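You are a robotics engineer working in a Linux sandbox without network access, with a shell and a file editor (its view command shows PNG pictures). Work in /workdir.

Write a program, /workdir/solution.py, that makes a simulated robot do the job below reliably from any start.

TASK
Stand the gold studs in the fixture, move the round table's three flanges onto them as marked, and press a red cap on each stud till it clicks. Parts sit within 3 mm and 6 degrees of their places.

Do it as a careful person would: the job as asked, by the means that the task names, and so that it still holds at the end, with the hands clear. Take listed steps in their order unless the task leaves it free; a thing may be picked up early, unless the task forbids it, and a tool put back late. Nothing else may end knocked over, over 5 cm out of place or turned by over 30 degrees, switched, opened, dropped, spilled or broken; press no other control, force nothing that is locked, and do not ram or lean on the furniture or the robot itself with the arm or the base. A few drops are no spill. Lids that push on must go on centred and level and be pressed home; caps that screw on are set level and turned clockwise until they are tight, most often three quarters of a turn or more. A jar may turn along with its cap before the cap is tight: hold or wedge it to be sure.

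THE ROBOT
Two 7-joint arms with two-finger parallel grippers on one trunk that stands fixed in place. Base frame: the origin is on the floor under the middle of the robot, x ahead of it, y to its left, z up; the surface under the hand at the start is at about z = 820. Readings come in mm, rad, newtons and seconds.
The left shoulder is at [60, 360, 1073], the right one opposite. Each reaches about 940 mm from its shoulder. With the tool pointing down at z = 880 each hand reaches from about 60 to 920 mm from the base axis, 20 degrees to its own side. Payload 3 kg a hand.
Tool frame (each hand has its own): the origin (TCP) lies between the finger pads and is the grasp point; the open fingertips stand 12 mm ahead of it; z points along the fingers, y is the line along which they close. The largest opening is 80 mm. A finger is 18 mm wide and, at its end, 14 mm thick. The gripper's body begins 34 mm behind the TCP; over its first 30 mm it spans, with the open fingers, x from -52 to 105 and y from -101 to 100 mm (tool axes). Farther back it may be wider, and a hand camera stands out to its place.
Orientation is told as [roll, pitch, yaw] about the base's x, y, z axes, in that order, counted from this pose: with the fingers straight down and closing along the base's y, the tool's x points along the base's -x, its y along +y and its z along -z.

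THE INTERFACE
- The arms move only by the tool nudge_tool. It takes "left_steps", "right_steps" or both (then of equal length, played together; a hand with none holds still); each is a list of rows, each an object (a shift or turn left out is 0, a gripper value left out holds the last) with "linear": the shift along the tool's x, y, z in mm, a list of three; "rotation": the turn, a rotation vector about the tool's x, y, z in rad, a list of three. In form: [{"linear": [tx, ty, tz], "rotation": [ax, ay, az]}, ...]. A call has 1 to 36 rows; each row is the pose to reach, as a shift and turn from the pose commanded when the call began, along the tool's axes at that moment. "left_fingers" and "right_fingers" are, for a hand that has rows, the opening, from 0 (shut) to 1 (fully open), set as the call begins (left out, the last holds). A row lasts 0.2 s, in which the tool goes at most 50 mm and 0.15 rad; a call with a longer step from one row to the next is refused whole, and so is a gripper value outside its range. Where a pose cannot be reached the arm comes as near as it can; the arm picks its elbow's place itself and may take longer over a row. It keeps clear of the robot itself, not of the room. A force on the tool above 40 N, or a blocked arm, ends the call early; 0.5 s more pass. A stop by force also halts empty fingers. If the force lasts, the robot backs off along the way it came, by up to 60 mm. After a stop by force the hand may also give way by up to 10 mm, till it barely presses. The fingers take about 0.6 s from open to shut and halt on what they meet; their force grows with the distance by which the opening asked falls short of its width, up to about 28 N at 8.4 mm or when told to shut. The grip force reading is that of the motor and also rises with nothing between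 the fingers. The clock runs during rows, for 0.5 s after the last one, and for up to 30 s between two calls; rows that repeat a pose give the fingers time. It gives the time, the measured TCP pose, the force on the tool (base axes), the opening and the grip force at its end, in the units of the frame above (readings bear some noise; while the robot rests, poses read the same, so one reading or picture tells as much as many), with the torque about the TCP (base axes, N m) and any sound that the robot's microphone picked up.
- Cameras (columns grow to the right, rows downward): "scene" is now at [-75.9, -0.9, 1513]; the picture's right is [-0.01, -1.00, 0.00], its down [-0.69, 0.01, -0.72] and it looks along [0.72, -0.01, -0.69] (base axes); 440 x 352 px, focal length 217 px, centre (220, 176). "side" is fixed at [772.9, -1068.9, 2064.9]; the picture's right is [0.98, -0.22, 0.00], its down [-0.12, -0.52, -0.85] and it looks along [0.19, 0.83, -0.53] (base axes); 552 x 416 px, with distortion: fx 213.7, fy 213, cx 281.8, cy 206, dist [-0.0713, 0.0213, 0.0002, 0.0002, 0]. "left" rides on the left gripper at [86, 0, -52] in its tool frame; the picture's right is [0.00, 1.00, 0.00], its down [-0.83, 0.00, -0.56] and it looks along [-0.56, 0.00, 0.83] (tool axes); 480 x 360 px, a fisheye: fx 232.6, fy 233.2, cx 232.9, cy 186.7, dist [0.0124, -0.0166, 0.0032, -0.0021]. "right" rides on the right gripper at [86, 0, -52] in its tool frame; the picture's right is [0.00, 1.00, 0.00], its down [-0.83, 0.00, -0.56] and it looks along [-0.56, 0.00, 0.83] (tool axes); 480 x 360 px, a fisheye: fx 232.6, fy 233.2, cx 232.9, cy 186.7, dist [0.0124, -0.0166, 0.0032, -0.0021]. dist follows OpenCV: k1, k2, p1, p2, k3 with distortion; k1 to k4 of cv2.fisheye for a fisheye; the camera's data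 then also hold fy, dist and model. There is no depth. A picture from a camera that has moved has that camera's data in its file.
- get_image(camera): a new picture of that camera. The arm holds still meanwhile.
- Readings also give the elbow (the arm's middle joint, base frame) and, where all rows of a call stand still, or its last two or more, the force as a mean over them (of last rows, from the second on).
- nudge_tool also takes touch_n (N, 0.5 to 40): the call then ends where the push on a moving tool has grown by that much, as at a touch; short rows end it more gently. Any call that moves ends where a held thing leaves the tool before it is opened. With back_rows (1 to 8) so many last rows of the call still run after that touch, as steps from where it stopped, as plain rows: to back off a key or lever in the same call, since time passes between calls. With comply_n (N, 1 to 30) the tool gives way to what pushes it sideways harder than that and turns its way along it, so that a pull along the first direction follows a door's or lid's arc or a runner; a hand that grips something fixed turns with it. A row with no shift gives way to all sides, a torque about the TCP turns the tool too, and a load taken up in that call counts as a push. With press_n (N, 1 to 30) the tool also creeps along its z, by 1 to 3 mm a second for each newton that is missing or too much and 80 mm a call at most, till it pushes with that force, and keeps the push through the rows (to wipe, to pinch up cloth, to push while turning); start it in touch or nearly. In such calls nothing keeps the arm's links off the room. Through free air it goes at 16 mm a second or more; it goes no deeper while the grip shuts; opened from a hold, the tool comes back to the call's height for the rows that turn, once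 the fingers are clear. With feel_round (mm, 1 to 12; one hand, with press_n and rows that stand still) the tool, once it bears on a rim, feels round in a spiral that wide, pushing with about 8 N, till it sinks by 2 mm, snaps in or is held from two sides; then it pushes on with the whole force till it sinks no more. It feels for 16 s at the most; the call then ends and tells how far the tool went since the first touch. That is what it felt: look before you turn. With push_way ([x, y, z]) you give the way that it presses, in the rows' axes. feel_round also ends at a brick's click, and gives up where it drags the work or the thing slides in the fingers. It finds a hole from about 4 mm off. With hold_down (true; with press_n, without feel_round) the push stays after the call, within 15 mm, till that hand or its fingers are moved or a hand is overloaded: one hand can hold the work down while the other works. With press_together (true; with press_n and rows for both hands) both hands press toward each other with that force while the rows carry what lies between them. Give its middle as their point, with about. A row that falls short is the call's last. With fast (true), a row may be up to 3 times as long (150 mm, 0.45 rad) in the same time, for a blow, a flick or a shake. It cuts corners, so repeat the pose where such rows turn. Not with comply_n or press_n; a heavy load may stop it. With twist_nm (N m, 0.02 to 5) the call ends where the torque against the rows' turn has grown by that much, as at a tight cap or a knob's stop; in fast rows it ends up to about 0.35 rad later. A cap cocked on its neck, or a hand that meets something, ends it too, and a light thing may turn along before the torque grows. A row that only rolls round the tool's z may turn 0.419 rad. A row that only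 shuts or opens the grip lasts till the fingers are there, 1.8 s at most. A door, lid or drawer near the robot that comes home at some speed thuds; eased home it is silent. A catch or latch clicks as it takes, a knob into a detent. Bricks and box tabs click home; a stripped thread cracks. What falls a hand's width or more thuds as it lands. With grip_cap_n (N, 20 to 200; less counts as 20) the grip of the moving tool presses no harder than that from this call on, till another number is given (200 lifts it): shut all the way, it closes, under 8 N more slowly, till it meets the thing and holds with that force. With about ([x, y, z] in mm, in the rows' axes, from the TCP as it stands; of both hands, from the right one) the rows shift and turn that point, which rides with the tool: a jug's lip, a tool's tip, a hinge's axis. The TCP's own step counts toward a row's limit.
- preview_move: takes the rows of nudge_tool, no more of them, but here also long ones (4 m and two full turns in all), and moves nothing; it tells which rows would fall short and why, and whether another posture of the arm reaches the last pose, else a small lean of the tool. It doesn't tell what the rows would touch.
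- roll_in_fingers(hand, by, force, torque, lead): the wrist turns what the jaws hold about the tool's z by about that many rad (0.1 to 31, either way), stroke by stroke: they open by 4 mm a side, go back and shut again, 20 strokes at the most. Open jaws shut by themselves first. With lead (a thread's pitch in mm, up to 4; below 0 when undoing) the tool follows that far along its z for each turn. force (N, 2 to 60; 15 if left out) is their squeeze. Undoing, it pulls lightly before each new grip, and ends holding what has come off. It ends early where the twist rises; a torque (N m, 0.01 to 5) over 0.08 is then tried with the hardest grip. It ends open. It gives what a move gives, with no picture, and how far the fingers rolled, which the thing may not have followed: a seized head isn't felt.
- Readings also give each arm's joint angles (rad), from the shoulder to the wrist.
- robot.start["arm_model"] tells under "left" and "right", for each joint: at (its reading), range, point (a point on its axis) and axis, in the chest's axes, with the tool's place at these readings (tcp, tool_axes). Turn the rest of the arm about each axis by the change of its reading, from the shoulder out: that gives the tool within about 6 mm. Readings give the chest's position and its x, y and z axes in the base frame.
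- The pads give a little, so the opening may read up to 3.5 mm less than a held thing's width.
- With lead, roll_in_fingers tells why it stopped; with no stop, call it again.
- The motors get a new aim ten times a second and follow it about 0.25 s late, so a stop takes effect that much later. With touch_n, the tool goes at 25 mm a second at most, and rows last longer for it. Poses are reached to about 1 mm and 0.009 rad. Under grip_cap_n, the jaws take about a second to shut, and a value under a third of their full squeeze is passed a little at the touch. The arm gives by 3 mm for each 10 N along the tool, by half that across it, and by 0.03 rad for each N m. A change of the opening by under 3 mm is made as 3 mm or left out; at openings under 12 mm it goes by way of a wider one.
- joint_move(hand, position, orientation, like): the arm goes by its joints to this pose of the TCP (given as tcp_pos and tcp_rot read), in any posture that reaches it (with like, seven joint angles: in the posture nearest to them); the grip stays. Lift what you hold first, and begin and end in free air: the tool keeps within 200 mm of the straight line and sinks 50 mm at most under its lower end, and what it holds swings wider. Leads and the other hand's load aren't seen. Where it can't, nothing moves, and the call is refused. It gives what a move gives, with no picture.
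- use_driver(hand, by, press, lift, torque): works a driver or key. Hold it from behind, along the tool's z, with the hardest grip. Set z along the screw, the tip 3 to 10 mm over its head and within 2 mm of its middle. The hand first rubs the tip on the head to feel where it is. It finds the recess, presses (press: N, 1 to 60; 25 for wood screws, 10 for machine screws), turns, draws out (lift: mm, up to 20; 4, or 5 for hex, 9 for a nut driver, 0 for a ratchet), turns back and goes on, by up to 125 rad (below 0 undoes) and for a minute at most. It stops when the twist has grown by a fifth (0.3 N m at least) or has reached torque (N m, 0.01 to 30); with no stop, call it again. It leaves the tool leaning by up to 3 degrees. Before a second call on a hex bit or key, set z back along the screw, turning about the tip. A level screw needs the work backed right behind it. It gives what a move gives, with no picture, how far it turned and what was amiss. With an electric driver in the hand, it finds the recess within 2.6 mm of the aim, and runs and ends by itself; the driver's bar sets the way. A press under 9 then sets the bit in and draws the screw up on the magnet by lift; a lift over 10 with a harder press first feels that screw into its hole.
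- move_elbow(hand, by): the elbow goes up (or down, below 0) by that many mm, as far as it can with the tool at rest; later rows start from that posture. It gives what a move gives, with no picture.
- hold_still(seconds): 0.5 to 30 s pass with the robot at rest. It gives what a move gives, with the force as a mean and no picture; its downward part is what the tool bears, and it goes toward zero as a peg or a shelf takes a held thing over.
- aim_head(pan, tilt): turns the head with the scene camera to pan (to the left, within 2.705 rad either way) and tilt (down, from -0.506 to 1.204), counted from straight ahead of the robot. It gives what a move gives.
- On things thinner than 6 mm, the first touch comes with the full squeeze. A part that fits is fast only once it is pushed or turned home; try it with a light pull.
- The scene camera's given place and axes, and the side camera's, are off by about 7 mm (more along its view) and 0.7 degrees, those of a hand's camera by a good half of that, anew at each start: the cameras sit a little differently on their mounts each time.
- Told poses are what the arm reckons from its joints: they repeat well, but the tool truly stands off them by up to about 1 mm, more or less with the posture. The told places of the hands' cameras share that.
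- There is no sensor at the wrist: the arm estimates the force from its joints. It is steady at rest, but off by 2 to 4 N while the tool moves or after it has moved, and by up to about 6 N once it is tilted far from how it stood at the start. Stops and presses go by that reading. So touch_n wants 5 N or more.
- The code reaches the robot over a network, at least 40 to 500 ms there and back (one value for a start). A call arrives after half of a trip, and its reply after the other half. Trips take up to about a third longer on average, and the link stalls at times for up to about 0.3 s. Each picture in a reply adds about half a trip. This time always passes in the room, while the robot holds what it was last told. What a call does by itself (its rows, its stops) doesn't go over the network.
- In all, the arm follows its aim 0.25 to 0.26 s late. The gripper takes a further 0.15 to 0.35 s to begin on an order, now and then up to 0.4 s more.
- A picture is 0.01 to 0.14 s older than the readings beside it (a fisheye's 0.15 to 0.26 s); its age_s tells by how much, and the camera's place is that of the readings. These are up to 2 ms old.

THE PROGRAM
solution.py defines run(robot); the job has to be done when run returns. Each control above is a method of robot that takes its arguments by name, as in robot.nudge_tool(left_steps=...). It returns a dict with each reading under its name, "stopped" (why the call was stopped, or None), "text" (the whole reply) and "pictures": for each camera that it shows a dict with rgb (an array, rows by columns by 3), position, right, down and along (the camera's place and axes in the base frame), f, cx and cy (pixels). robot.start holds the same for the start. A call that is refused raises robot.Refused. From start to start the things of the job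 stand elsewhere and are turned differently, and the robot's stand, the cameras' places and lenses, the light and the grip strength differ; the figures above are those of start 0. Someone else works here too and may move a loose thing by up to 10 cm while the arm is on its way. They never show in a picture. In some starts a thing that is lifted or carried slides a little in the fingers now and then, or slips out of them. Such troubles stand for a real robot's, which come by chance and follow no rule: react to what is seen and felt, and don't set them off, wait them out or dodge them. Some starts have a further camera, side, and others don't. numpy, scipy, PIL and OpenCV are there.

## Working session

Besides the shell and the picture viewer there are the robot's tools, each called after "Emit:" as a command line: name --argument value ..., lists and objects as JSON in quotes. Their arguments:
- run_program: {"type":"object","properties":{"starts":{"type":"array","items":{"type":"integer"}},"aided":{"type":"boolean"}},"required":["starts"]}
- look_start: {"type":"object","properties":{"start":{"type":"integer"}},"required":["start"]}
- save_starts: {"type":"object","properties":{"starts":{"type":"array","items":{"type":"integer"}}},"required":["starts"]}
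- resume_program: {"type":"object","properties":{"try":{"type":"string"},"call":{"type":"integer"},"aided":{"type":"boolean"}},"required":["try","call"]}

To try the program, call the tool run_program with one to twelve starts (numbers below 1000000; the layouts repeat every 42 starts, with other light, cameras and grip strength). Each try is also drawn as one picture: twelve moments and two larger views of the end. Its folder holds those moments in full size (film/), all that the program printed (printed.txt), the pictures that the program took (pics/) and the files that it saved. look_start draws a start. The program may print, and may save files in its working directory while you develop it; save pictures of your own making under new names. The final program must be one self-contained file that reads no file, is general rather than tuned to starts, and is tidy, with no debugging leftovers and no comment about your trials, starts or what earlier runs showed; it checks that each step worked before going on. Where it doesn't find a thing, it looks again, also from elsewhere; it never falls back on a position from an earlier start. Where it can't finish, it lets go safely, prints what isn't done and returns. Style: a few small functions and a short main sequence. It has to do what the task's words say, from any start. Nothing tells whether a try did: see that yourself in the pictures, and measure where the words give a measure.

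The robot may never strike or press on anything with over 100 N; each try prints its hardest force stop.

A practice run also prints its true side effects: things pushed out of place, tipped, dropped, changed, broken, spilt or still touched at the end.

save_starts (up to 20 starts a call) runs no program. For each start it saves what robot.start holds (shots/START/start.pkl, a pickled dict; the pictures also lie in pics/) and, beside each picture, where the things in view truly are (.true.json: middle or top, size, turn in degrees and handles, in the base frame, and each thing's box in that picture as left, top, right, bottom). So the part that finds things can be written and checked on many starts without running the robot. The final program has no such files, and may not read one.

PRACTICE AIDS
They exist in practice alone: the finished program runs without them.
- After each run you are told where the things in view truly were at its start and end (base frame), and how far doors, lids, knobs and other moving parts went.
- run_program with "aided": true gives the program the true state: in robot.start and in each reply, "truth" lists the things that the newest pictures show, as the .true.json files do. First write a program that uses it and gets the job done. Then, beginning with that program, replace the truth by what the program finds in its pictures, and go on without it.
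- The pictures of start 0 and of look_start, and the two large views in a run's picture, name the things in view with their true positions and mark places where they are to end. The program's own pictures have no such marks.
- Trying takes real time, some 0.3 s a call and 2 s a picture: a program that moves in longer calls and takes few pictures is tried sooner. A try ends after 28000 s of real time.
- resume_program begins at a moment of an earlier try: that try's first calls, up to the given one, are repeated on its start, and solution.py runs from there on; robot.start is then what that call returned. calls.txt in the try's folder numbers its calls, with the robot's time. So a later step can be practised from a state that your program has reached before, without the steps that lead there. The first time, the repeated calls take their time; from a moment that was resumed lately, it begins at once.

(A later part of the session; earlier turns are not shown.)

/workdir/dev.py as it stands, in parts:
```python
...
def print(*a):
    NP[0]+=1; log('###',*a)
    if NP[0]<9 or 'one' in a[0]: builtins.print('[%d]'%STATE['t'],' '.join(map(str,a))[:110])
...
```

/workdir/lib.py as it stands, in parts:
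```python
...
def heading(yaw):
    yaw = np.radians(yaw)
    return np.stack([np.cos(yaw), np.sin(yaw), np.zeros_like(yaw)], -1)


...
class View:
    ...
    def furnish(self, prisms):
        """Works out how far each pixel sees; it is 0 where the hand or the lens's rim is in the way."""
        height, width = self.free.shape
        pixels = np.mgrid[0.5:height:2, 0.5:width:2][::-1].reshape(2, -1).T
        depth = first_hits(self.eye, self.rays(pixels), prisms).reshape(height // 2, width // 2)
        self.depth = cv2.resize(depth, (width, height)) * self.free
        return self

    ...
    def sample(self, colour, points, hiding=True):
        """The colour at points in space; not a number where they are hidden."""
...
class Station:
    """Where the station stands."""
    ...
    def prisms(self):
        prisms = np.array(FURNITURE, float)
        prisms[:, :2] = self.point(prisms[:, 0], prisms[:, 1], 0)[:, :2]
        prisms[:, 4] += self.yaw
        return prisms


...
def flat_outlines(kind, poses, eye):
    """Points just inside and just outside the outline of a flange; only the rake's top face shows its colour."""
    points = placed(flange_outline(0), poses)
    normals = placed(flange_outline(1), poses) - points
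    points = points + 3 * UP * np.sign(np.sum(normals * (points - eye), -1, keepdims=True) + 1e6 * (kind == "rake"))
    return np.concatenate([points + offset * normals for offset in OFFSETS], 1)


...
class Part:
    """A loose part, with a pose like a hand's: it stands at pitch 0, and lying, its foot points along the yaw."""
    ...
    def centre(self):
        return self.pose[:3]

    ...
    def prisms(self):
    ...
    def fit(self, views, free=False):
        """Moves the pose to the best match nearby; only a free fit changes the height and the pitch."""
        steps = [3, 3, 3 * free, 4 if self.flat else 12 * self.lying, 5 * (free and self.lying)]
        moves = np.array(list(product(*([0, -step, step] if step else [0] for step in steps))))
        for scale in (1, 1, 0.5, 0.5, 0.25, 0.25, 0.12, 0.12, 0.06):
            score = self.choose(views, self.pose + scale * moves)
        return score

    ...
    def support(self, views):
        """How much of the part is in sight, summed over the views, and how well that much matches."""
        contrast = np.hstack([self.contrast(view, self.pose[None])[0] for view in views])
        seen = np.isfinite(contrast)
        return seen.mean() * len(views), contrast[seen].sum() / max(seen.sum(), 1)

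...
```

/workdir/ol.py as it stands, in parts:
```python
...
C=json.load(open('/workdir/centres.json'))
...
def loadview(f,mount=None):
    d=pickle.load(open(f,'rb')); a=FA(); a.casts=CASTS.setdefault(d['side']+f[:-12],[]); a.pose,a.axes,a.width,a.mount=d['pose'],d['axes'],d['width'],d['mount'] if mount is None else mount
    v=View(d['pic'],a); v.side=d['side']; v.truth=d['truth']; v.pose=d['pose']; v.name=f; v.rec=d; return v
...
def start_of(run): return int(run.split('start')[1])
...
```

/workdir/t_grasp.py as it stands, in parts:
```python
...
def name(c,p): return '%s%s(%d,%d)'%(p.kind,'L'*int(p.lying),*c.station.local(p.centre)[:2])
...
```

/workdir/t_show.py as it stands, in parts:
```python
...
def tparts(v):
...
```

```bash
cd /workdir && cat src/j_rake.py src/k_job.py
```

```text
# ---------------------------------------------------------------- pushing parts to where the fingers can take them

RAKE_PLACE, RAKE_LEVELS, RAKE_OVER = (-180, -940, 823), (828.5, 834.5), 841.5
RAKE_YAWS, RAKE_PITCHES = np.arange(-180, 180, 15), (0, 18, 35, 45, 53)
RAKE_SKIN = np.vstack([SKINS["rake"], rod(10, (-14, -30), 3) - [46, 0, 0]])
RAKE_EDGES = [      # a point on the edge, the angle of its normal, and how unsure a push with it is
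    (34.7, 21.2, 61, 0), (42.6, 16.8, 61, 3), (26.8, 25.6, 61, 3), (49.6, 13, 61, 10), (57.3, 6.5, 30, 22), (59, 0, 0, 26),
    (0, 35.5, 90, 12), (-34.7, 21.2, 119, 0), (-26.8, 25.6, 119, 3)]
EASY_PLACES = [(-191, y) for y in range(-60, 61, 30)] + [
    (-186, -95), (-178, -125), (-48, -208), (-20, -208), (-55, -265), (-70, -305), (-135, -350), (-186, 95), (-178, 125)]


def rake_hands(rakes, turns, pitches):
    """Poses of a hand that holds the rake by its rear stud; with no turn, the fingers point along the rake."""
    return pose_at(rakes[..., :3] - 46 * heading(rakes[..., 3]) + 21 * UP, rakes[..., 3] + 180 + turns, pitches)


def rake_grips(rake, turns, pitches, costs, ends=(0, 180)):
    hands = np.vstack([rake_hands(rake.pose + [0, 0, 0, end, 0], turns, pitches) for end in ends])
    return np.c_[hands, np.full(len(hands), 10), np.resize(costs + 10 * (abs(turns) < 25), len(hands))]


def find_rake(cell):
    """Looks for the spare studded flange, which serves as a rake, where it was last or where it belongs."""
    place = cell.rake.centre if cell.rake else cell.station.point(*RAKE_PLACE)
    cell.parts, views = [part for part in cell.parts if part is not cell.rake], []
    for _ in range(4):
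        views += filter(None, [look_at(cell, cell.arms, place * [1, 1, 0] + 823 * UP, None, 65, 200, views)])
        if len(views) > 1:
            rake = best_part("rake", views, grid(120, 6) + [*place[:2], 823])
            if rake.shows_in(views):
                if cell.rake and abs(wrap(rake.pose[3] - cell.rake.pose[3])) > 90:
                    rake.pose[3] += 180
                cell.rake, cell.parts = rake, cell.parts + [rake]
                return
    raise Trouble("the spare flange was not found")


def fetch_rake(cell):
    if cell.rake not in cell.parts:
        find_rake(cell)
    if cell.rake_home is None:
        cell.rake_home = cell.rake.pose.copy()
    if not rake_is_out(cell):
        turns, pitches = combinations(RAKE_YAWS, RAKE_PITCHES)
        if not pick(cell, cell.rake, lambda rake: rake_grips(rake, turns, pitches, 0.2 * pitches), [cell.right]):
            raise Trouble("the spare flange is out of reach")
        set_aside(cell, cell.right)


def rake_is_out(cell):
    return cell.rake_home is not None and norm([*(cell.rake.pose - cell.rake_home)[:3], wrap(cell.rake.pose - cell.rake_home)[3]]) > 15


def return_rake(cell):
    fetch_rake(cell)
    arm, home = cell.right, Part("rake", cell.rake_home)
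    turns, pitches = combinations(RAKE_YAWS, RAKE_PITCHES)
    there = rake_grips(home, turns, pitches, 0.2 * pitches)[:, :5]
    costs = 2 * arm.strain(there) + 500 * (room(hand_skin(25), there, cell.obstacles(cell.rake)[1:]) < 7)
    if pick(cell, cell.rake, lambda rake: rake_grips(rake, turns, pitches, 0.2 * pitches) + np.outer(costs, np.arange(7) == 6), [arm]):
        offsets, turns = np.vstack([ring(0, 1), ring(8, 6)] * 3), np.repeat([0, -5, 5], 7)
        poses = resting(arm, home.centre + offsets, home.pose[3] - arm.grip[3] + turns, arm.pose[4])
        put_down(cell, arm, poses, norm(offsets, axis=1) + abs(turns))
    elif not pick(cell, cell.rake, lambda rake: rake_grips(rake, turns, pitches, 0.2 * pitches), cell.arms) or set_aside(
            cell, next(arm for arm in cell.arms if arm.held)):
        raise Trouble("the spare flange is out of reach")


def remoteness(cell, points):
    """How far places are from one where the hand gets at a part; a push that is barred counts as a long way."""
    goals, points = cell.station.point(*np.array(EASY_PLACES).T, 822.5), (points * [1, 1, 0] + 822.5 * UP)[:, None]
    ways, lengths, prisms = unit(goals - points), norm(goals - points, axis=-1), cell.station.prisms()[1:]
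    ahead = gap(points + np.linspace(0.1, 1, 10)[:, None, None, None] * (goals - points), prisms, 6).min(0) < 5
    behind = gap(points - 30 * ways + 10 * UP, prisms, 16) < 15
    under = np.maximum(TABLE_RADIUS - norm((points[:, 0] - cell.station.origin)[:, :2], axis=1), 0)
    return (np.maximum(lengths - 5, 0) + (lengths > 10) * (150 * ahead + 90 * behind)).min(1) + under


def strokes(cell, part, skin, poses, ways, doubts):
    """Straight pushes from the poses that bring a part nearer to the hand, the best first: cost, pose's number, shift."""
    prisms, foot = cell.obstacles(part, cell.rake), part.points()[part.points()[:, 2] < part.centre[2]] + UP
    k, found = np.arange(len(poses)), []
    for length in range(0, 150, 8):
        moves = max(length - 5, 0) * heading(np.arange(0, 360, 10))
        gains = remoteness(cell, part.centre[None]) - remoteness(cell, part.centre + moves)
        passable = gap(foot + moves[:, None], prisms, 4).min(1) > min(gap(foot, prisms).min(), 0.5) - 0.3
        k = k[passable[ways[k] // 10]]
        k = k[clear(skin, shifted(poses[k], length * heading(ways[k])), widened(prisms[1:], 1.5))]
        gain = gains[ways[k] // 10]
        found.append(np.c_[doubts[k] * (0.5 + length / 60) + 0.15 * length - gain, k, length * heading(ways[k])][gain > 8])
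    found = np.vstack(found)
    found[:, 0] += cell.chance.normal(0, 3 * cell.setbacks, len(found))
    return [(cost, int(k), np.array(shift)) for cost, k, *shift in found[np.argsort(found[:, 0])]]


def sweep(arm, poses):
    """Feels its way from pose to pose as far as it gets, and comes back the same way."""
    with ExitStack() as way_back:
        any(way_back.enter_context(arm.visit(pose, step=5, force=9)) for pose in poses)


def find_again(cell, part, shift):
    cell.parts.remove(part)
    cell.focus = part.centre + shift
    look_round(cell, cell.focus)


def finger_starts(cell, part, sides):
    """Poses of the hand with the fingertip between two sides (tool y) just behind the part; the ways; how unsure that is."""
    way, yaw, pitch, aside, level = combinations(np.arange(0, 360, 10), np.arange(0, 360, 15), (0, 16, -16, 35), (0, -6, 6), (2, 5, 8))
    poses = pose_at(np.outer(part.points()[:, 2].min() + level + tip_drop(pitch), UP), yaw, pitch)
    tips, ahead = placed(np.array([*product((-9, 9), sides, (12.5, 4))]), poses) * [1, 1, 0], heading(way)
    slack = 3.5 + np.einsum("ijk,ik->ij", tips - tips.mean(1, keepdims=True), ahead).max(1) + (
        (part.centre - part.points()) @ ahead.T).max(0)
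    poses[:, :2] = (part.centre - tips.mean(1) - slack[:, None] * ahead + aside[:, None] * heading(way + 90))[:, :2]
    doubts = 0.5 * abs((way - yaw + 45) % 90 - 45) + 1.5 * abs(aside) + 0.1 * abs(pitch) + level
    return poses, way, doubts + np.minimum(*(arm.strain(poses) for arm in cell.arms))


def shove_plans(cell, part):
    """Pushes with the shut fingers or with one finger of the open hand, the best first: arm, path and opening."""
    found = []
    for opening, sides in ((0, (-14, 14)), (80, (40, 54)), (80, (-54, -40))):
        starts = finger_starts(cell, part, sides)
        found += [(cost, starts[0][k], shift, opening) for cost, k, shift in strokes(cell, part, hand_skin(opening), *starts)[:80]]
    for _, start, shift, opening in sorted(found, key=lambda stroke: stroke[0]):
        for arm, pose, _ in cell.ranked(cell.arms, start[None], 0):
            path = way_in(pose, opening, widened(cell.obstacles(), 0.5), np.zeros((0, 3)), [])
            if path:
                yield arm, path + [shifted(pose, shift)], opening


def shove(cell, part):
    """Pushes a part with a fingertip; tells whether there was a stroke for it."""
    option = cell.begin(shove_plans(cell, part))
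    if option:
        (arm, (_, near, start, end), opening), planned, cell.focus = option, part.centre, part.centre
        arm.fingers(opening)
        arm.move(near)
        confirm(cell, part, look(cell, arm))
        if norm(part.centre - planned) < 3:
            sweep(arm, [start, end])
            find_again(cell, part, (end - start)[:3])
    return bool(option)


def rake_starts(part):
    """Poses of the rake with an edge just behind the part, the ways to push from them, and how unsure that is."""
    levels = [level for level in RAKE_LEVELS if level - 2 < part.points()[:, 2].max()]
    way, edge, mirror, lean, level = combinations(np.arange(0, 360, 10), range(len(RAKE_EDGES)), (1, -1), (0, -12, 12, -24, 24), levels)
    x, y, normal, doubt = (np.array(RAKE_EDGES)[edge] * np.c_[mirror ** 2, mirror, mirror, mirror ** 2]).T
    facing, yaw = heading(way + lean), way + lean - normal
    slack = 4.5 + ((part.centre - part.points()) @ facing.T).max(0)
    rakes = pose_at(part.centre - slack[:, None] * facing - x[:, None] * heading(yaw) - y[:, None] * heading(yaw + 90), yaw)
    rakes[:, 2] = level
    return rakes, way, doubt + 0.5 * abs(lean) + 3 * (level - RAKE_LEVELS[0])


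def rake_ways(rake, prisms):
    """Ways for the rake to its first pose: down from above, level in under the round table, and down again."""
    lifted = pose_at([*rake[:2], RAKE_OVER], rake[3])
    for length, early, way in product((0, 30, 60, 95, 130), (0, 16), heading(np.arange(0, 360, 20))):
        path = [shifted(lifted, length * way + 90 * UP), shifted(lifted, length * way), shifted(lifted, early * way), rake]
        if early <= length and (length or way[0] == 1) and clear(RAKE_SKIN, trace(path, 6), prisms).all():
            yield np.array(path)


def rake_plans(cell, part):
    """The strokes that a hand can make, the best first: arm, the rake's path, and the grip's turn and pitch."""
    turns, pitches = combinations(np.arange(-180, 180, 15), RAKE_PITCHES)
    hand, prisms, alone = hand_skin(10), widened(cell.obstacles(cell.rake)[1:], 2), Part("rake", pose_at([0, 0, 823], 0))
    usable = np.flatnonzero(clear(hand_skin(25), rake_hands(alone.pose, turns, pitches), alone.prisms(), 1.5))
    fitting, ways, starts = {}, {}, rake_starts(part)
    for _, key, shift in strokes(cell, part, RAKE_SKIN, *starts):
        rake, holds = starts[0][key], fitting.get(key, usable)
        for share in (0, 1, 0.5, 0.25, 0.75)[key in fitting:]:
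            holds = holds[clear(hand, rake_hands(shifted(rake, share * shift), turns[holds], pitches[holds]), prisms)]
            fitting.setdefault(key, holds)
        costs = 0.2 * pitches[holds] + 10 * (abs(np.sin(np.radians(turns[holds]))) < 0.4)
        for arm, _, k in cell.ranked(cell.arms, rake_hands(rake, turns[holds], pitches[holds]), costs)[:6]:
            turn, pitch = turns[holds[k]], pitches[holds[k]]
            if key not in ways:
                ways[key] = list(islice(rake_ways(rake, prisms), 30))
            for path in ways[key]:
                hands = rake_hands(trace(path, 5), turn, pitch)
                if arm.strain(hands).max() < 85 and clear(hand, hands, prisms).all():
                    yield arm, np.vstack([path, shifted(rake, shift)]), turn, pitch
                    break
            else:
                fitting[key] = fitting[key][fitting[key] != holds[k]]


def rake_out(cell, part):
    """Draws a part some way out from under the round table; tells whether there was a stroke for it."""
    for arm, path, turn, pitch in islice(rake_plans(cell, part), 12):
        fetch_rake(cell)
        hands = rake_hands(path, turn, pitch)
        hands[:, 3] = arm.wound(hands[-2])[3]
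        if pick(cell, cell.rake, lambda rake: rake_grips(rake, np.array([turn]), pitch, 0), [arm]):
            if cell.try_travel(arm, hands):
                sweep(arm, hands[1:])
            set_aside(cell, arm)
            find_again(cell, part, (path[-1] - path[-2])[:3])
            return True
    return False


# ---------------------------------------------------------------- assembling

HEIGHTS = {"stud": 851.0, "cap": 860.0, **dict.fromkeys(FLANGES, 839.0)}


def places(cell, kind):
    """Where the middles of the parts of a kind are to end."""
    ys = [SEATS_Y[FLANGES.index(kind)]] if kind in FLANGES else [y + end for y in SEATS_Y for end in (46, -46)]
    return cell.station.point(FIXTURE_X, np.array(ys), HEIGHTS[kind])


def offset(cell, part):
    """How far a part is from the nearest place for it."""
    return min(part.centre - places(cell, part.kind), key=norm)


def over_place(cell, part):
    aligned = abs(wrap(2 * (part.pose[3] - cell.station.yaw - 90))) < 8 if part.flat else part.standing
    return aligned and norm(offset(cell, part)[:2]) < (2.2 if part.kind == "stud" else 3.5)


def in_place(cell, part):
    return over_place(cell, part) and offset(cell, part)[2] < 2.2


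def free_place(cell, kind):
    taken = [part.centre - offset(cell, part) for part in cell.all(kind) if over_place(cell, part)]
    return next(place for place in places(cell, kind) if all(norm(place - other) > 1 for other in taken))


def plain_grips(part):
    return wall_grips(part) if part.flat else top_grips(part)


def at_hand(cell, part):
    """Whether the left hand can take the part from above, well away from the fixture and the round table."""
    x, y, z = cell.station.local(part.centre)
    return (x < -310 or y < -320) and z < 860 and any(approaches(cell, part, plain_grips(part), [cell.left], 3))


def hover(cell, arm, poses, lift, opening):
    """Goes to just above the best of the poses, and gives that pose."""
    spaces = room(hand_skin(opening), poses, cell.obstacles(*cell.all(*FLANGES, "cap"))[1:], 12)
    option = cell.begin((arm, [shifted(pose, lift * UP), pose]) for _, pose, _ in cell.ranked([arm], poses, -8 * spaces))
    if not option:
        raise Trouble("the fixture is out of reach")
    cell.focus = option[1][-1][:3]
    return option[1][-1]


def holding(arm, centre, yaws):
    """Poses of the upright hand that bring the middle of what it holds to the centre."""
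    poses = pose_at(centre, yaws)
    return shifted(poses, centre - arm.carried(poses)[..., :3])


def seat_stud(cell, stud):
    arm = pick(cell, stud, top_grips, [cell.left])
    if not arm:
        raise Trouble("a stud is out of reach")
    place = free_place(cell, "stud")
    goal = hover(cell, arm, holding(arm, place, np.arange(0, 360, 30)), 14, 25)
    with arm.visit(shifted(goal, -3 * UP), step=2, force=6):
        if arm.pose[2] > goal[2] + 1.6:
            arm.press(8, feel_round=3)
        if norm((arm.pose - goal)[:3] / [1, 1, 1.3]) > 5:
            raise Trouble("a stud has not found its pocket")
        release(cell, arm)
    stud.pose[:3] = place
    confirm(cell, stud, look(cell, arm))


def examine(cell, arm):
    """Looks at how a flange sits in the hand."""
    flange, view = arm.held, arm.look().furnish(cell.station.prisms()[:1])
    *centre, yaw, pitch = arm.carried(arm.pose)
    flange.choose([view], np.vstack([pose_at(centre + grid(6, 2), yaw + turn, pitch) for turn in range(-12, 13, 2)]))
    flange.fit([view])
    if not flange.shows_in([view]):
        raise Trouble(f"the {flange.kind} flange was not made out in the hand")
    arm.take(flange)


def lay_flange(cell, flange):
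    arm = pick(cell, flange, wall_grips, [cell.left])
    if not arm:
        raise Trouble(f"the {flange.kind} flange is out of reach")
    place, = places(cell, flange.kind)
    for lift in (45, 30):
        yaw = cell.station.yaw - 90 - wrap(2 * arm.grip[3]) / 2
        goal = hover(cell, arm, holding(arm, place + 8 * UP, [yaw]), lift, 32)
        if lift > 30:
            examine(cell, arm)
    with arm.visit(goal, step=2.5, force=6):
        if arm.pose[2] > goal[2] + 12:
            raise Trouble(f"the {flange.kind} flange does not go over its studs")
        release(cell, arm)
    flange.pose[:3] = place + 5 * UP


def cap_stud(cell, cap):
    arm = pick(cell, cap, top_grips, [cell.left])
    if not arm:
        raise Trouble("a cap is out of reach")
    place = free_place(cell, "cap")
    goal = hover(cell, arm, holding(arm, place, np.arange(0, 360, 30)), 30, 30)
    with arm.visit(goal, step=2.5, force=6):
        if arm.pose[2] > goal[2] + 15:
            arm.press(8, feel_round=3)
        if arm.pose[2] > goal[2] + 15:
            arm.grip[4] += 180
            raise Trouble("a cap does not go over its stud; it may be upside down")
        clicked = any(arm.press(force).get("heard") for force in (20, 26))
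        release(cell, arm)
    cap.pose[:3] = place + 5 * UP * (not clicked)


def press_home(cell, part):
    """Pushes a flange or a cap down with the fingertips, which also measures how high it sits."""
    arm, place = cell.left, part.centre - offset(cell, part)
    opening, force, top = (34, 10, 3) if part.flat else (0, 30, 12)
    goal = hover(cell, arm, pose_at(place + (top + 12.5) * UP, cell.station.yaw + np.r_[0, 180]), 38, opening)
    arm.fingers(opening)
    with arm.visit(shifted(goal, -3 * UP), step=3, force=6):
        arm.press(force)
        part.pose[:3] = place + (arm.pose[2] - goal[2]) * UP
    if not in_place(cell, part):
        raise Trouble(f"a {part.kind} does not go home")


def inspect(cell):
    """Looks at the whole fixture, each seat from two sides."""
    for y in SEATS_Y:
        review(cell, [view for view in (look_at(cell, [cell.left], cell.station.point(FIXTURE_X, y, 850), yaw, 45, 170)
                                        for yaw in (35, -35)) if view])


def gather(cell, parts):
    """Brings one of the parts nearer to hand: with the fingers where there is room for them, else with the rake."""
    parts = sorted(parts, key=lambda part: (cell.station.local(part.centre)[0] > -310, -norm(cell.station.local(part.centre)[:2])))
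    small = [part for part in parts if not part.flat]
    if not (any(tidy(cell, part, margin) for margin in (2.4, 1.4) for part in parts) or any(shove(cell, part) for part in small)
            or any(rake_out(cell, part) for part in small) or any(tidy(cell, part, 0.3) for part in parts)):
        raise Trouble(f"a {parts[0].kind} is out of reach")


def advance(cell):
    """Takes the next step of the job, going by what is known; tells whether there was one."""
    search(cell)
    todo = [part for part in cell.all(*NEEDED) if not in_place(cell, part)]
    high = [part for part in todo if part.kind != "stud" and over_place(cell, part)]
    studs, flanges, caps = ([part for part in todo if part.kind in kinds] for kinds in (["stud"], FLANGES, ["cap"]))
    remote = [part for part in studs + caps + flanges * (not studs) if part not in high and not at_hand(cell, part)]
    stage = (bool(studs), bool(flanges), bool(caps))
    if high:
        press_home(cell, high[0])
    elif remote:
        gather(cell, remote)
    elif rake_is_out(cell):
        return_rake(cell)
    elif stage != cell.inspected and not studs:
        inspect(cell)
        cell.inspected = stage
    elif studs:
        seat_stud(cell, studs[0])
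    elif flanges:
        lay_flange(cell, flanges[0])
    elif caps:
        cap_stud(cell, caps[0])
    else:
        return False
    return True


def recover(cell):
    """After a setback: puts down what the hands still hold, and looks at where it happened."""
    for arm in cell.arms:
        arm.note(cell.robot.hold_still(seconds=0.5), arm.pose)
        if arm.held and arm.width < 4:
            arm.held, cell.focus = None, arm.pose[:3]
        if arm.held:
            set_aside(cell, arm)
    if cell.focus is not None:
        on_table = norm(cell.station.local(cell.focus)[:2]) < TABLE_RADIUS and cell.focus[2] > 880
        look_round(cell, np.r_[cell.focus[:2], 895 if on_table else 840])


def work(cell):
    survey(cell)
    for _ in range(200):
        try:
            if cell.setbacks:
                recover(cell)
            if not advance(cell):
                return
            cell.setbacks = 0
        except (Trouble, cell.robot.Refused) as trouble:
            print("Setback:", trouble)
            cell.setbacks += 1
            if cell.setbacks > 8:
                raise
    raise Trouble("the job does not come to an end")


def run(robot):
    cell = Cell(robot)
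    try:
        work(cell)
        print("Done.")
    except (Trouble, robot.Refused) as trouble:
        print("Not done:", trouble)
    for arm in cell.arms:
        cell.park(arm)
```

```bash
cd /workdir && cat dev.py t_gather.py build.py ed.py lg.sh
```

```text
# ---- dev hooks
import pickle, time, functools, traceback, builtins, copy
np.set_printoptions(precision=1, suppress=True, linewidth=200)
REC=[]; T0=time.time(); STATE={'t':0,'truth':[],'calls':0,'depth':0,'cell':None,'last':None}
LOG=open('log.txt','w')
def log(*a): builtins.print('[%4.0f|%4.0f|c%d|v%d]'%(STATE['t'],time.time()-T0,STATE['calls'],len(REC))+' '*STATE['depth'],*a,flush=True,file=LOG)
NP=[0]
def print(*a):
    NP[0]+=1; log('###',*a)
    if NP[0]<9 or 'one' in a[0]: builtins.print('[%d]'%STATE['t'],' '.join(map(str,a))[:110])
def nm(p):
    if isinstance(p,Part):
        c=STATE['cell']
        return '%s%s'%(p.kind,np.r_[c.station.local(p.centre),p.pose[3:]] if p.pose is not None else '')
    if isinstance(p,Arm): return p.side
    if isinstance(p,(list,tuple)): return '['+' '.join(nm(q) for q in p[:12])+']'
    if isinstance(p,(Cell,View)) or callable(p): return ''
    if isinstance(p,np.ndarray) and p.size>7: return 'A%s'%(p.shape,)
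    return str(p)
KINDS={'gold stud':'stud','red thread cap':'cap','brass flange':'brass','copper flange':'copper','blue flange':'blue','bare studded flange':'rake'}
def true_of(part):
    ts=[t for t in STATE['truth'] or [] if KINDS.get(t.get('name'))==part.kind]
    if not ts: return ''
    key=lambda t: np.array(t.get('centre',t.get('middle',[0,0,0])),float)
    t=min(ts,key=lambda t:norm(key(t)-part.centre))
    return 'err %s tyaw %s tilt %s'%(part.centre-key(t),t.get('yaw'),t.get('tilt'))
class Spy:
    def __init__(s,r): s.r=r; s.start=r.start; s.Refused=r.Refused
    def __getattr__(s,n):
        def call(**k):
            STATE['calls']+=1
            r=getattr(s.r,n)(**k); STATE['t']=r.get('time_s',STATE['t'])
            if n=='get_image': STATE['truth']=r.get('truth'); STATE['last']=r['pictures'][k['camera']]
            if n=='preview_move' and 'every row is in reach' not in r['text']: log('preview:',r['text'][:110])
            if n=='nudge_tool':
                side='left' if 'left_steps' in k else 'right'
                if r['stopped'] or r.get('heard') or 'press_n' in k or 'touch_n' in k or side+'_fingers' in k:
                    c=STATE['cell']; p=np.array(r[side+'_tcp_pos'])
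                    log('nudge',side[0],{a:(round(b,2) if isinstance(b,float) else b) for a,b in k.items() if 'steps' not in a},'@',c.station.local(p) if c.station else p,'F',np.array(r[side+'_contact_force']),'w',r[side+'_grip_width'],'stop:',str(r['stopped'])[:70],r.get('heard') or '', r['text'].split('\n')[0][:150] if 'feel_round' in k else '')
            return r
        return call
_look=Arm.look
def _look2(self):
    v=_look(self)
    pickle.dump(dict(pic=dict(STATE['last']),side=self.side,pose=self.pose.copy(),axes=self.axes.copy(),width=self.width,mount=self.mount.copy(),truth=STATE['truth']),open('view%03d.pkl'%len(REC),'wb'))
    REC.append(0); return v
Arm.look=_look2
def traced(name,after=None,before=True):
    f=globals()[name]
    def g(*a,**k):
        if before: log(name,*[nm(x) for x in a],k or '')
        STATE['depth']+=1
        try: r=f(*a,**k)
        finally: STATE['depth']-=1
        if after: after(r,*a)
        return r
    globals()[name]=g
for _n in 'seat_stud lay_flange cap_stud press_home inspect tidy shove rake_out return_rake recover set_aside look_round find_rake grasp'.split(): traced(_n)
traced('confirm',lambda r,c,p,v: log('confirm',nm(p),'sup %.2f %.2f'%p.support([v]),true_of(p)),False)
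traced('examine',lambda r,c,a: log('examine',nm(a.held),'grip',a.grip,true_of(a.held)),False)
traced('review',lambda r,c,v: log('review',len(v),'lacking',lacking(c),*[nm(p) for p in c.parts if any(norm(p.centre-w.eye)<270 for w in v)]),False)
traced('calibrate',lambda r,a,v,s: log('calibrate',a.side,r[0].origin,'%.2f %.2f'%(r[0].yaw,r[1]),a.mount*[1,1,1,57,57,57]),False)
_sweep=sweep
def sweep(arm,poses):
    c=STATE['cell']; log('sweep',arm.side,*[np.r_[c.station.local(p[:3]),p[3:]] for p in poses],'grip',arm.grip if arm.held else ''); _sweep(arm,poses)
traced('find_again')
_advance=advance
LIMIT=2600; GATHER_ONLY=False
def advance(cell):
    if STATE['t']>LIMIT: print('Not done: time limit'); return False
    r=cell.robot; cell.robot=None
    for a in cell.arms: a.robot=None
    pickle.dump(dict(calls=STATE['calls'],cell={k:v for k,v in cell.__dict__.items() if k in('focus','inspected','setbacks','rake_home')},station=(cell.station.origin,cell.station.yaw),parts=[(p.kind,p.pose) for p in cell.parts],arms=[(a.mount,a.bias,a.pose,a.opening) for a in cell.arms]),open('state%04d.pkl'%STATE['calls'],'wb'))
    cell.robot=r
    for a in cell.arms: a.robot=r
    return _advance(cell)
_init=Cell.__init__
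def _init2(self,robot): STATE['cell']=self; _init(self,robot)
Cell.__init__=_init2
def restore(cell,d):
    cell.__dict__.update(d['cell']); cell.station=Station(*d['station']); cell.parts=[Part(*p) for p in d['parts']]
    cell.rake=next((p for p in cell.parts if p.kind=='rake'),None)
    for a,(m,b,p,o) in zip(cell.arms,d['arms']): a.mount,a.bias,a.opening=m,b,o; a.note(cell.robot.start,p)
    STATE['calls']=d['calls']
_seat=seat_stud
def seat_stud(*a):
    if GATHER_ONLY: print('gather done'); raise SystemError
    _seat(*a)
_run=run
def run(robot):
    try: _run(Spy(robot))
    except SystemError: pass
    except Exception:
        log(traceback.format_exc()); builtins.print(traceback.format_exc()[-700:])
GATHER_ONLY=True; LIMIT=1300
_at=at_hand
def at_hand(cell,part): return cell.station.local(part.centre)[1]<-335 or cell.station.local(part.centre)[0]<-300 or _at(cell,part)
import sys,glob
# build.py [tail.py ...] -> solution.py ; also lib.py (no tail) for offline use
src=''.join(open(f).read() for f in sorted(glob.glob('/workdir/src/[a-z]_*.py'))).rstrip()+'\n'
open('/workdir/lib.py','w').write(src)
open('/workdir/solution.py','w').write(src+''.join('\n\n'+open(f).read() for f in sys.argv[1:]))
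import glob
def sub(f,a,b):
    f=glob.glob(f'/workdir/src/{f}_*.py')[0]; s=open(f).read(); assert s.count(a)==1,(f,s.count(a),a); open(f,'w').write(s.replace(a,b))
def cut(f,a,b,new):
    """replace from the start of a up to (not including) b; b=None: to the end"""
    f=glob.glob(f'/workdir/src/{f}_*.py')[0]; s=open(f).read(); assert s.count(a)==1,(f,s.count(a),a); i=s.index(a); j=len(s) if b is None else s.index(b,i+1); open(f,'w').write(s[:i]+new+s[j:])
#!/bin/bash
# lg.sh run from to [width]: compact log between sim times
awk -v a=$2 -v b=$3 '{t=substr($0,2,4)+0; if(t>=a&&t<=b) print}' runs/$1/log.txt | sed -E "s/^\[ *([0-9]+)\| *[0-9]+\|c([0-9]+)\|v([0-9]+)\] */\1 c\2 v\3 /; s/np.float64//; s/stop: None//; s/ +/ /g; s/\[ /[/g; s/'//g; s/(left|right)_fingers/f/" | cut -c1-${4:-190}
```

```bash
cd /workdir && ./lg.sh 024_start8 380 700 170 | grep -v "touch_n" | head -70
```

```text
395 c277 v43 set_aside right 
403 c282 v43 nudge r {f: 0.3} @ [-363.1 -174.7 847. ] F [0.3 -0.9 -1.2] w 24.0 
406 c285 v44 ### Setback: a rake is not where it was
406 c285 v44 recover 
408 c287 v44 look_round [401.6 -49.5 840. ] 
418 c295 v46 review 2 lacking [] blue[-129.2 26.3 894. 88.8 0. ] cap[-429.3 -147.7 827. 149.2 -90. ] cap[-385.7 -43.4 827. 118.1 -90. ] stud[-427.7 -192.3 838.5 180. 0. ]
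418 c295 v46 tidy stud[-85.5 -109.3 827.2 208. -97. ] 2.4 
418 c295 v46 tidy stud[-85.5 -109.3 827.2 208. -97. ] 1.4 
418 c295 v46 shove stud[-85.5 -109.3 827.2 208. -97. ] 
418 c295 v46 rake_out stud[-85.5 -109.3 827.2 208. -97. ] 
418 c295 v46 find_rake 
435 c306 v48 nudge r {f: (0.31)} @ [-363.5 -174.2 930.9] F [2.4 -1.1 0.9] w 24.0 
437 c309 v49 confirm rake[-348.5 -217.6 823. 110. 0. ] sup 1.00 0.50 err [0.7 0.2 -14. ] tyaw -72.0 tilt 0
437 c309 v49 grasp right rake[-348.5 -217.6 823. 110. 0. ] [401. -49.6 844. 138.8 18. ] 10.0 
441 c311 v49 nudge r {f: 0.0} @ [-363.2 -175.1 843.3] F [0. 0.2 -0.5] w 9.0 
445 c314 v49 sweep right [-270.8 -114. 862.5 211. 18. ] [-196.5 -87.1 862.5 211. 18. ] [-181.5 -81.7 855.5 211. 18. ] [-137.6 -157.9 855.5 211. 18. ] grip [31.3 22.4 31.6
466 c323 v49 set_aside right 
474 c328 v49 nudge r {f: 0.3} @ [-362.8 -175. 843.6] F [0.7 0.4 0.6] w 23.8 
477 c331 v50 confirm rake[-347.6 -216.3 823. 109.5 0. ] sup 1.00 0.48 err [0.7 1.5 -14. ] tyaw -70.0 tilt 0
477 c331 v50 find_again stud[-85.5 -109.3 827.2 208. -97. ] [44. -76.2 0. ] 
477 c331 v50 look_round [723.6 -60.3 827.2] 
485 c339 v52 review 2 lacking [] brass[40.8 -100.7 891.5 34.5 0. ] stud[-131.2 -489.2 838.5 0. 0. ] cap[-178.8 -423.4 827. 149. -90. ] cap[-175.4 -391.4 827. 11. -90. ] r
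485 c339 v52 tidy stud[-53.2 -186.9 838.5 0. 0. ] 2.4 
489 c342 v52 nudge r {f: (0.31)} @ [-57.3 -211.6 931.3] F [1. 0. -0.2] w 23.8 
491 c345 v53 confirm stud[-53.5 -187.4 838.5 0. 0. ] sup 1.00 0.88 err [-0.3 -0.2 0.5] tyaw 101.0 tilt 0
491 c345 v53 grasp right stud[-53.5 -187.4 838.5 0. 0. ] [711. -66.1 850.1 80. -24. ] 10.0 
495 c347 v53 nudge r {f: 0.0} @ [-53.4 -191.2 849.9] F [1. 1.2 0.5] w 8.6 
497 c348 v53 set_aside right 
507 c353 v53 nudge r {f: 0.3} @ [-426.6 -235.6 850.5] F [0.8 0.2 0.4] w 23.7 
509 c356 v54 confirm stud[-430.6 -234.6 838.5 180.3 0. ] sup 1.00 0.93 err [-0.3 0.1 0.5] tyaw -160.0 tilt 0
509 c356 v54 return_rake 
512 c359 v54 nudge r {f: (0.31)} @ [-332.1 -259.8 931.3] F [1.3 0.2 -1.2] w 23.7 
514 c362 v55 confirm rake[-347.2 -218.4 823. 111.5 0. ] sup 0.85 0.54 err [1.1 -0.6 -14. ] tyaw -70.0 tilt 0
517 c367 v56 confirm rake[-347.2 -218.6 823. 111.8 0. ] sup 0.85 0.53 err [1.1 -0.8 -14. ] tyaw -70.0 tilt 0
517 c367 v56 grasp right rake[-347.2 -218.6 823. 111.8 0. ] [435.2 -136.5 844. 156.5 0. ] 10.0 
522 c369 v56 nudge r {f: 0.0} @ [-329.8 -262. 843.9] F [1.1 0.6 -0.9] w 9.1 
530 c373 v56 ### Setback: the right hand did not get there (out of reach)
530 c373 v56 recover 
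532 c375 v56 set_aside right 
543 c380 v56 nudge r {f: 0.3} @ [-326.6 -259. 843.2] F [1.5 -0.8 -0.3] w 24.2 
545 c383 v57 confirm rake[-340. -213.8 823. 106. 0. ] sup 0.85 0.46 err [0.3 -0.9 -14. ] tyaw -75.0 tilt 0
545 c383 v57 look_round [438.3 -134.1 840. ] 
552 c391 v59 review 2 lacking [] stud[-276. -518.4 838.5 0. 0. ] stud[-131.2 -489.2 838.5 0. 0. ] stud[-180.5 -544.3 838.5 0. 0. ] cap[-178.8 -423.4 827. 149. -90. ] cap[
552 c391 v59 return_rake 
556 c394 v59 nudge r {f: (0.31)} @ [-327. -258.3 931.9] F [1.6 0.8 0.2] w 24.2 
558 c397 v60 ### Setback: a rake is not where it was
558 c397 v60 recover 
560 c399 v60 look_round [425.3 -88.9 840. ] 
570 c407 v62 review 2 lacking [] stud[-276. -518.4 838.5 0. 0. ] cap[-178.8 -423.4 827. 149. -90. ] cap[-172.2 -392.1 827. 14.6 -90. ] cap[-429. -148.3 827. 148.4 -90. ] 
570 c407 v62 return_rake 
570 c407 v62 find_rake 
584 c420 v65 confirm rake[-340.4 -213.5 823. 105.5 0. ] sup 1.00 0.50 err [-0.1 -0.7 -14. ] tyaw -75.0 tilt 0
584 c420 v65 grasp right rake[-340.4 -213.5 823. 105.5 0. ] [437.2 -133.1 844. 15.2 0. ] 10.0 
589 c422 v65 nudge r {f: 0.0} @ [-328.4 -258.1 843.7] F [-0.4 -1.4 -1.5] w 9.1 
596 c426 v65 ### Setback: the right hand did not get there (out of reach)
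596 c426 v65 recover 
598 c428 v65 set_aside right 
610 c434 v65 nudge r {f: 0.3} @ [-362.5 -174.8 843.7] F [1.2 -0.4 -1.2] w 24.2 
613 c437 v66 ### Setback: a rake is not where it was
613 c437 v66 recover 
615 c439 v66 look_round [402.4 -49.7 840. ] 
624 c447 v68 review 2 lacking [] blue[-129.2 26.3 894. 88.8 0. ] cap[-178.8 -423.4 827. 149. -90. ] cap[-172.2 -392.1 827. 14.6 -90. ] cap[-429. -148.1 827. 149.1 -90. ] 
624 c447 v68 return_rake 
624 c447 v68 find_rake 
638 c458 v70 nudge r {f: (0.31)} @ [-362.7 -174.4 931.2] F [1.9 1. 0.2] w 24.2 
640 c461 v71 ### Setback: a rake is not where it was
640 c461 v71 recover 
642 c463 v71 look_round [425.7 -89. 840. ] 
656 c473 v73 review 2 lacking [] blue[-129.2 26.3 894. 88.8 0. ] cap[-429.9 -148.3 827. 149.9 -90. ] cap[-385.3 -43.4 827. 118.1 -90. ] stud[-428.3 -193.1 838.5 180. 0. ]
656 c473 v73 return_rake 
```

```bash
cd /workdir && cat t_show.py ol.py && python t_show.py 024_start8 43,59,48,54 && ./lg.sh 024_start8 656 800 170 | grep -v "touch_n" | head -30;  ./lg.sh 024_start8 520 532 220
```

```text
# t_show.py run n,n,.. [kind] : crops of views with true outlines
from ol import *
import sys

def tparts(v):
    out=[]
    for t in v.truth or []:
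        k=KIND.get(t['name'])
        if not k: continue
        ce=np.array(t['centre'],float)
        if k in FLANGES: pose=pose_at(ce,t['yaw'])
        elif k=='rake': pose=pose_at([*ce[:2],ce[2]-14],t['yaw'])
        elif t['tilt']<45: pose=pose_at(ce,0)
        elif k=='cap': pose=pose_at(ce,t['yaw']-90,-t['tilt'])
        else: pose=pose_at(ce,t['yaw']+90,-97)
        out.append(Part(k,pose))
    return out
if __name__=='__main__':
    run=sys.argv[1]; ims=[]
    crop=tuple(map(int,sys.argv[3].split(','))) if len(sys.argv)>3 else (140,90,330,300)
    s=float(sys.argv[4]) if len(sys.argv)>4 else 2
    for n in sys.argv[2].split(','):
        v=loadview(f'runs/{run}/view{int(n):03d}.pkl')
        ims.append(dots(v,[],s,crop,n))
    sheet(ims,int(sys.argv[5]) if len(sys.argv)>5 else 4)
from lib import *
import pickle,glob,json,time
np.set_printoptions(precision=2,suppress=True,linewidth=200)
C=json.load(open('/workdir/centres.json'))
class FA: pass
CASTS={}
def loadview(f,mount=None):
    d=pickle.load(open(f,'rb')); a=FA(); a.casts=CASTS.setdefault(d['side']+f[:-12],[]); a.pose,a.axes,a.width,a.mount=d['pose'],d['axes'],d['width'],d['mount'] if mount is None else mount
    v=View(d['pic'],a); v.side=d['side']; v.truth=d['truth']; v.pose=d['pose']; v.name=f; v.rec=d; return v
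def loadrun(run): return [loadview(f) for f in sorted(glob.glob(f'/workdir/runs/{run}/view*.pkl'))]
def start_of(run): return int(run.split('start')[1])
def dots(v,sets,s=2,crop=None,text=None):
    x0,y0,x1,y1=crop or (0,0,480,360)
    im=cv2.resize(np.ascontiguousarray(v.rgb[y0:y1,x0:x1,::-1]),None,fx=s,fy=s,interpolation=cv2.INTER_CUBIC)
    for pts,col in sets:
        if len(pts):
            for u,w in (v.project(pts)+.5-[x0,y0])*s-.5: cv2.circle(im,(int(round(u)),int(round(w))),1,col,-1)
    if text: cv2.putText(im,text,(3,14),0,.5,(0,255,0),1)
    return im
def sheet(ims,cols,out='/workdir/v/m1.png'):
    h=max(i.shape[0] for i in ims);w=max(i.shape[1] for i in ims)
    ims=[cv2.copyMakeBorder(i,0,h-i.shape[0],0,w-i.shape[1],0) for i in ims]
    while len(ims)%cols: ims.append(np.zeros_like(ims[0]))
    cv2.imwrite(out,np.vstack([np.hstack(ims[i:i+cols]) for i in range(0,len(ims),cols)]))
ALL=json.load(open('/workdir/all_truth.json'))
KIND={'gold stud':'stud','red thread cap':'cap','brass flange':'brass','copper flange':'copper','blue flange':'blue','bare studded flange':'rake'}
def calibrated(run):
    V=loadrun(run); s=start_of(run)%42; V[0].furnish([block(-2000,2000,-2000,2000,BENCH)]); sc,S=spot_station(V[0]); info=[]
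    for side in('left','right'):
        a=FA(); a.mount=np.zeros(6); vs=[v for v in V[1:] if v.side==side]
        S2,q=calibrate(a,vs,S); info.append((q,a.mount,S2))
        if side=='left': S=S2
    return V[1:],S,info
656 c473 v73 review 2 lacking [] blue[-129.2 26.3 894. 88.8 0. ] cap[-429.9 -148.3 827. 149.9 -90. ] cap[-385.3 -43.4 827. 118.1 -90. ] stud[-428.3 -193.1 838.5 180. 0. ]
656 c473 v73 return_rake 
656 c473 v73 find_rake 
675 c488 v76 confirm rake[-339.8 -213.1 823. 301.5 0. ] sup 0.85 0.50 err [0.5 0.8 -14. ] tyaw 120.0 tilt 0
675 c488 v76 grasp right rake[-339.8 -213.1 823. 301.5 0. ] [401.4 -49. 844. -14.2 0. ] 10.0 
679 c490 v76 nudge r {f: 0.0} @ [-363.3 -173.8 843.6] F [0.8 0.2 -1.8] w 9.1 
694 c497 v76 nudge r {f: 0.3} @ [-187.9 -980.7 844.3] F [2. 2.2 -1.3] w 24.2 
696 c500 v77 confirm rake[-185. -933.9 823. 446.5 0. ] sup 0.85 0.69 err [-0.8 0.1 -14. ] tyaw -94.0 tilt 0
696 c500 v77 ### gather done
520 c368 v56 nudge r {touch_n: 7} @ [-329.8 -262.2 844. ] F [0.9 0.3 -0.5] w 23.7 
522 c369 v56 nudge r {f: 0.0} @ [-329.8 -262. 843.9] F [1.1 0.6 -0.9] w 9.1 
530 c373 v56 ### Setback: the right hand did not get there (out of reach)
530 c373 v56 recover 
532 c375 v56 set_aside right 
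```

View /workdir/v/m1.png

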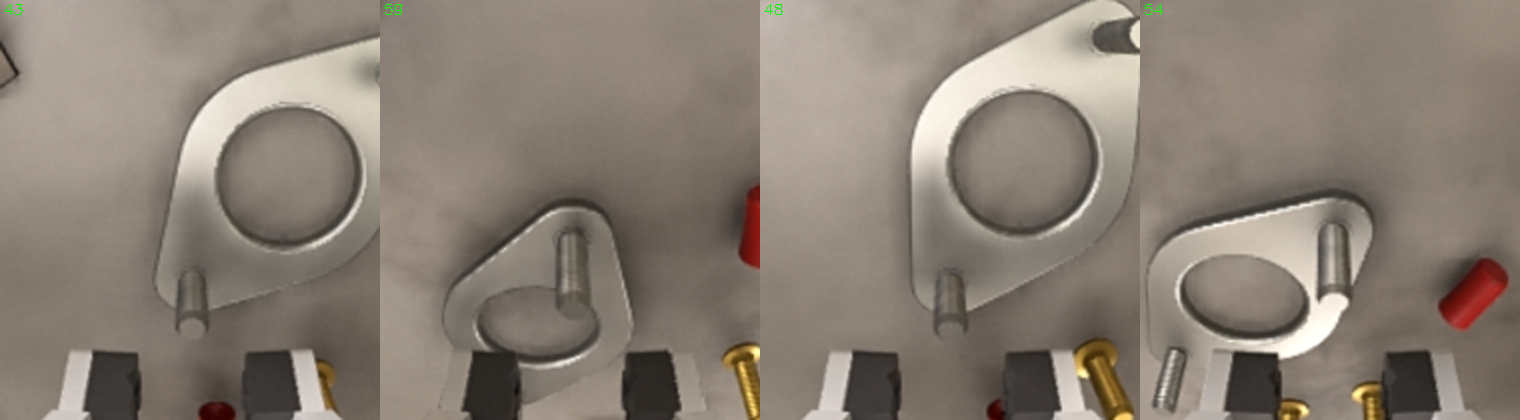

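```bash
cd /workdir && ls runs | tr '\n' ' '; cat > t_rk.py <<'EOF'
from t_show import *
import sys
rng=np.random.default_rng(0)
for run in sys.argv[1:]:
    pos=[];neg=[]
    cx=np.array(C[str(start_of(run)%42)] if isinstance(C,dict) else C[start_of(run)%42])
    S=Station(np.r_[cx[:2],0],0)
    for f in sorted(glob.glob(f'runs/{run}/view*.pkl')):
        v=loadview(f)
        rk=[p for p in tparts(v) if p.kind=='rake']
        if not rk or norm(rk[0].centre-v.eye)>260 or rk[0].centre[2]>826: continue
        v.furnish(S.prisms())
        p=rk[0]
        if p.support([v])[0]<0.4: continue
        p.fit([v]); pos.append(p.support([v])[1])
        for k in range(6):
            q=Part('rake',p.pose+[*(rng.uniform(25,100)*heading(rng.uniform(0,360)))[:2],0,rng.uniform(0,180),0])
            if q.support([v])[0]>0.4: q.fit([v]); neg.append(q.support([v])[1])
    if pos: print(run,len(pos),'pos',np.percentile(pos,[0,10,50,100]),'neg',np.percentile(neg,[50,90,100]))
EOF
python t_rk.py $(ls runs | grep -E "^02[0-4]")
```

```text
002_start1 005_start0 006_start0 007_start0 008_start0 009_start0 010_start0 011_start0 012_start0 013_start0 014_start0 015_start0 016_start0 017_start0 018_start0 018_start30 019_start12 019_start14 019_start18 019_start19 019_start21 019_start3 019_start33 019_start37 019_start38 019_start4 019_start40 019_start41 020_start0 021_start0 022_start28 022_start32 023_start28 023_start32 024_start20 024_start22 024_start41 024_start8 024_start20 19 pos [0.49 0.51 0.69 0.82] neg [0.07 0.13 0.18]
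024_start41 31 pos [0.21 0.47 0.54 0.96] neg [0.08 0.14 0.29]
024_start8 42 pos [0.33 0.39 0.5  0.75] neg [0.07 0.14 0.23]
```

```bash
cd /workdir && cat > t_rk2.py <<'EOF'
from t_show import *
import sys, lib
runs=['024_start20','024_start41','024_start8']
D=[]
for run in runs:
    cx=np.array(C[str(start_of(run)%42)] if isinstance(C,dict) else C[start_of(run)%42])
    S=Station(np.r_[cx[:2],0],0)
    for f in sorted(glob.glob(f'runs/{run}/view*.pkl')):
        v=loadview(f)
        rk=[p for p in tparts(v) if p.kind=='rake']
        if not rk or norm(rk[0].centre-v.eye)>260 or rk[0].centre[2]>826: continue
        v.furnish(S.prisms())
        if rk[0].support([v])[0]>=0.4: D.append((run,v,rk[0].pose))
base=Part.contrast
def mk(w):
    def contrast(self,view,poses):
        points = flat_outlines(self.kind, poses, view.eye)
        inside, outside = np.split(view.sample('steel', points), 2, 1)
        a,b=np.split(view.sample('light', points), 2, 1)
        return inside-outside+np.minimum(w*abs(a-b)/(a+b+0.1),0.5)
    return contrast
for w in (0,2,4,8):
    Part.contrast=mk(w); rng=np.random.default_rng(0); pos=[];neg=[];err=[];low=[]
    for run,v,pose in D:
        p=Part('rake',pose+[*rng.normal(0,1.5,2),0,rng.normal(0,2),0]); p.fit([v]); pos.append(p.support([v])[1]); err.append([norm((p.pose-pose)[:2]),abs(p.pose-pose)[3]])
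        low.append((round(pos[-1],2),v.name[9:-4]))
        for k in range(3):
            q=Part('rake',pose+[*(rng.uniform(25,100)*heading(rng.uniform(0,360)))[:2],0,rng.uniform(0,180),0])
            if q.support([v])[0]>0.4: q.fit([v]); neg.append(q.support([v])[1])
    print(w,'pos',np.percentile(pos,[0,5,10,50]),'neg',np.percentile(neg,[50,90,97,100]),'err',np.percentile(err,[50,90,100],axis=0).T.ravel(),sorted(low)[:3])
EOF
python t_rk2.py
```

```text
0 pos [0.21 0.37 0.43 0.54] neg [0.07 0.13 0.16 0.19] err [0.89 1.59 3.97 0.92 2.03 5.64] [(np.float64(0.21), 'start41/view037'), (np.float64(0.33), 'start8/view047'), (np.float64(0.33), 'start8/view059')]
2 pos [0.39 0.62 0.68 0.87] neg [0.14 0.22 0.28 0.34] err [0.82 1.54 1.94 0.8  2.03 3.25] [(np.float64(0.39), 'start41/view037'), (np.float64(0.51), 'start8/view047'), (np.float64(0.58), 'start8/view073')]
4 pos [0.48 0.73 0.78 0.95] neg [0.19 0.28 0.33 0.41] err [0.87 1.49 2.54 0.81 1.87 2.58] [(np.float64(0.48), 'start41/view037'), (np.float64(0.63), 'start8/view047'), (np.float64(0.7), 'start8/view073')]
8 pos [0.56 0.8  0.84 0.99] neg [0.25 0.34 0.39 0.48] err [0.85 1.45 2.32 0.73 1.87 2.51] [(np.float64(0.56), 'start41/view037'), (np.float64(0.73), 'start8/view047'), (np.float64(0.76), 'start8/view059')]
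```

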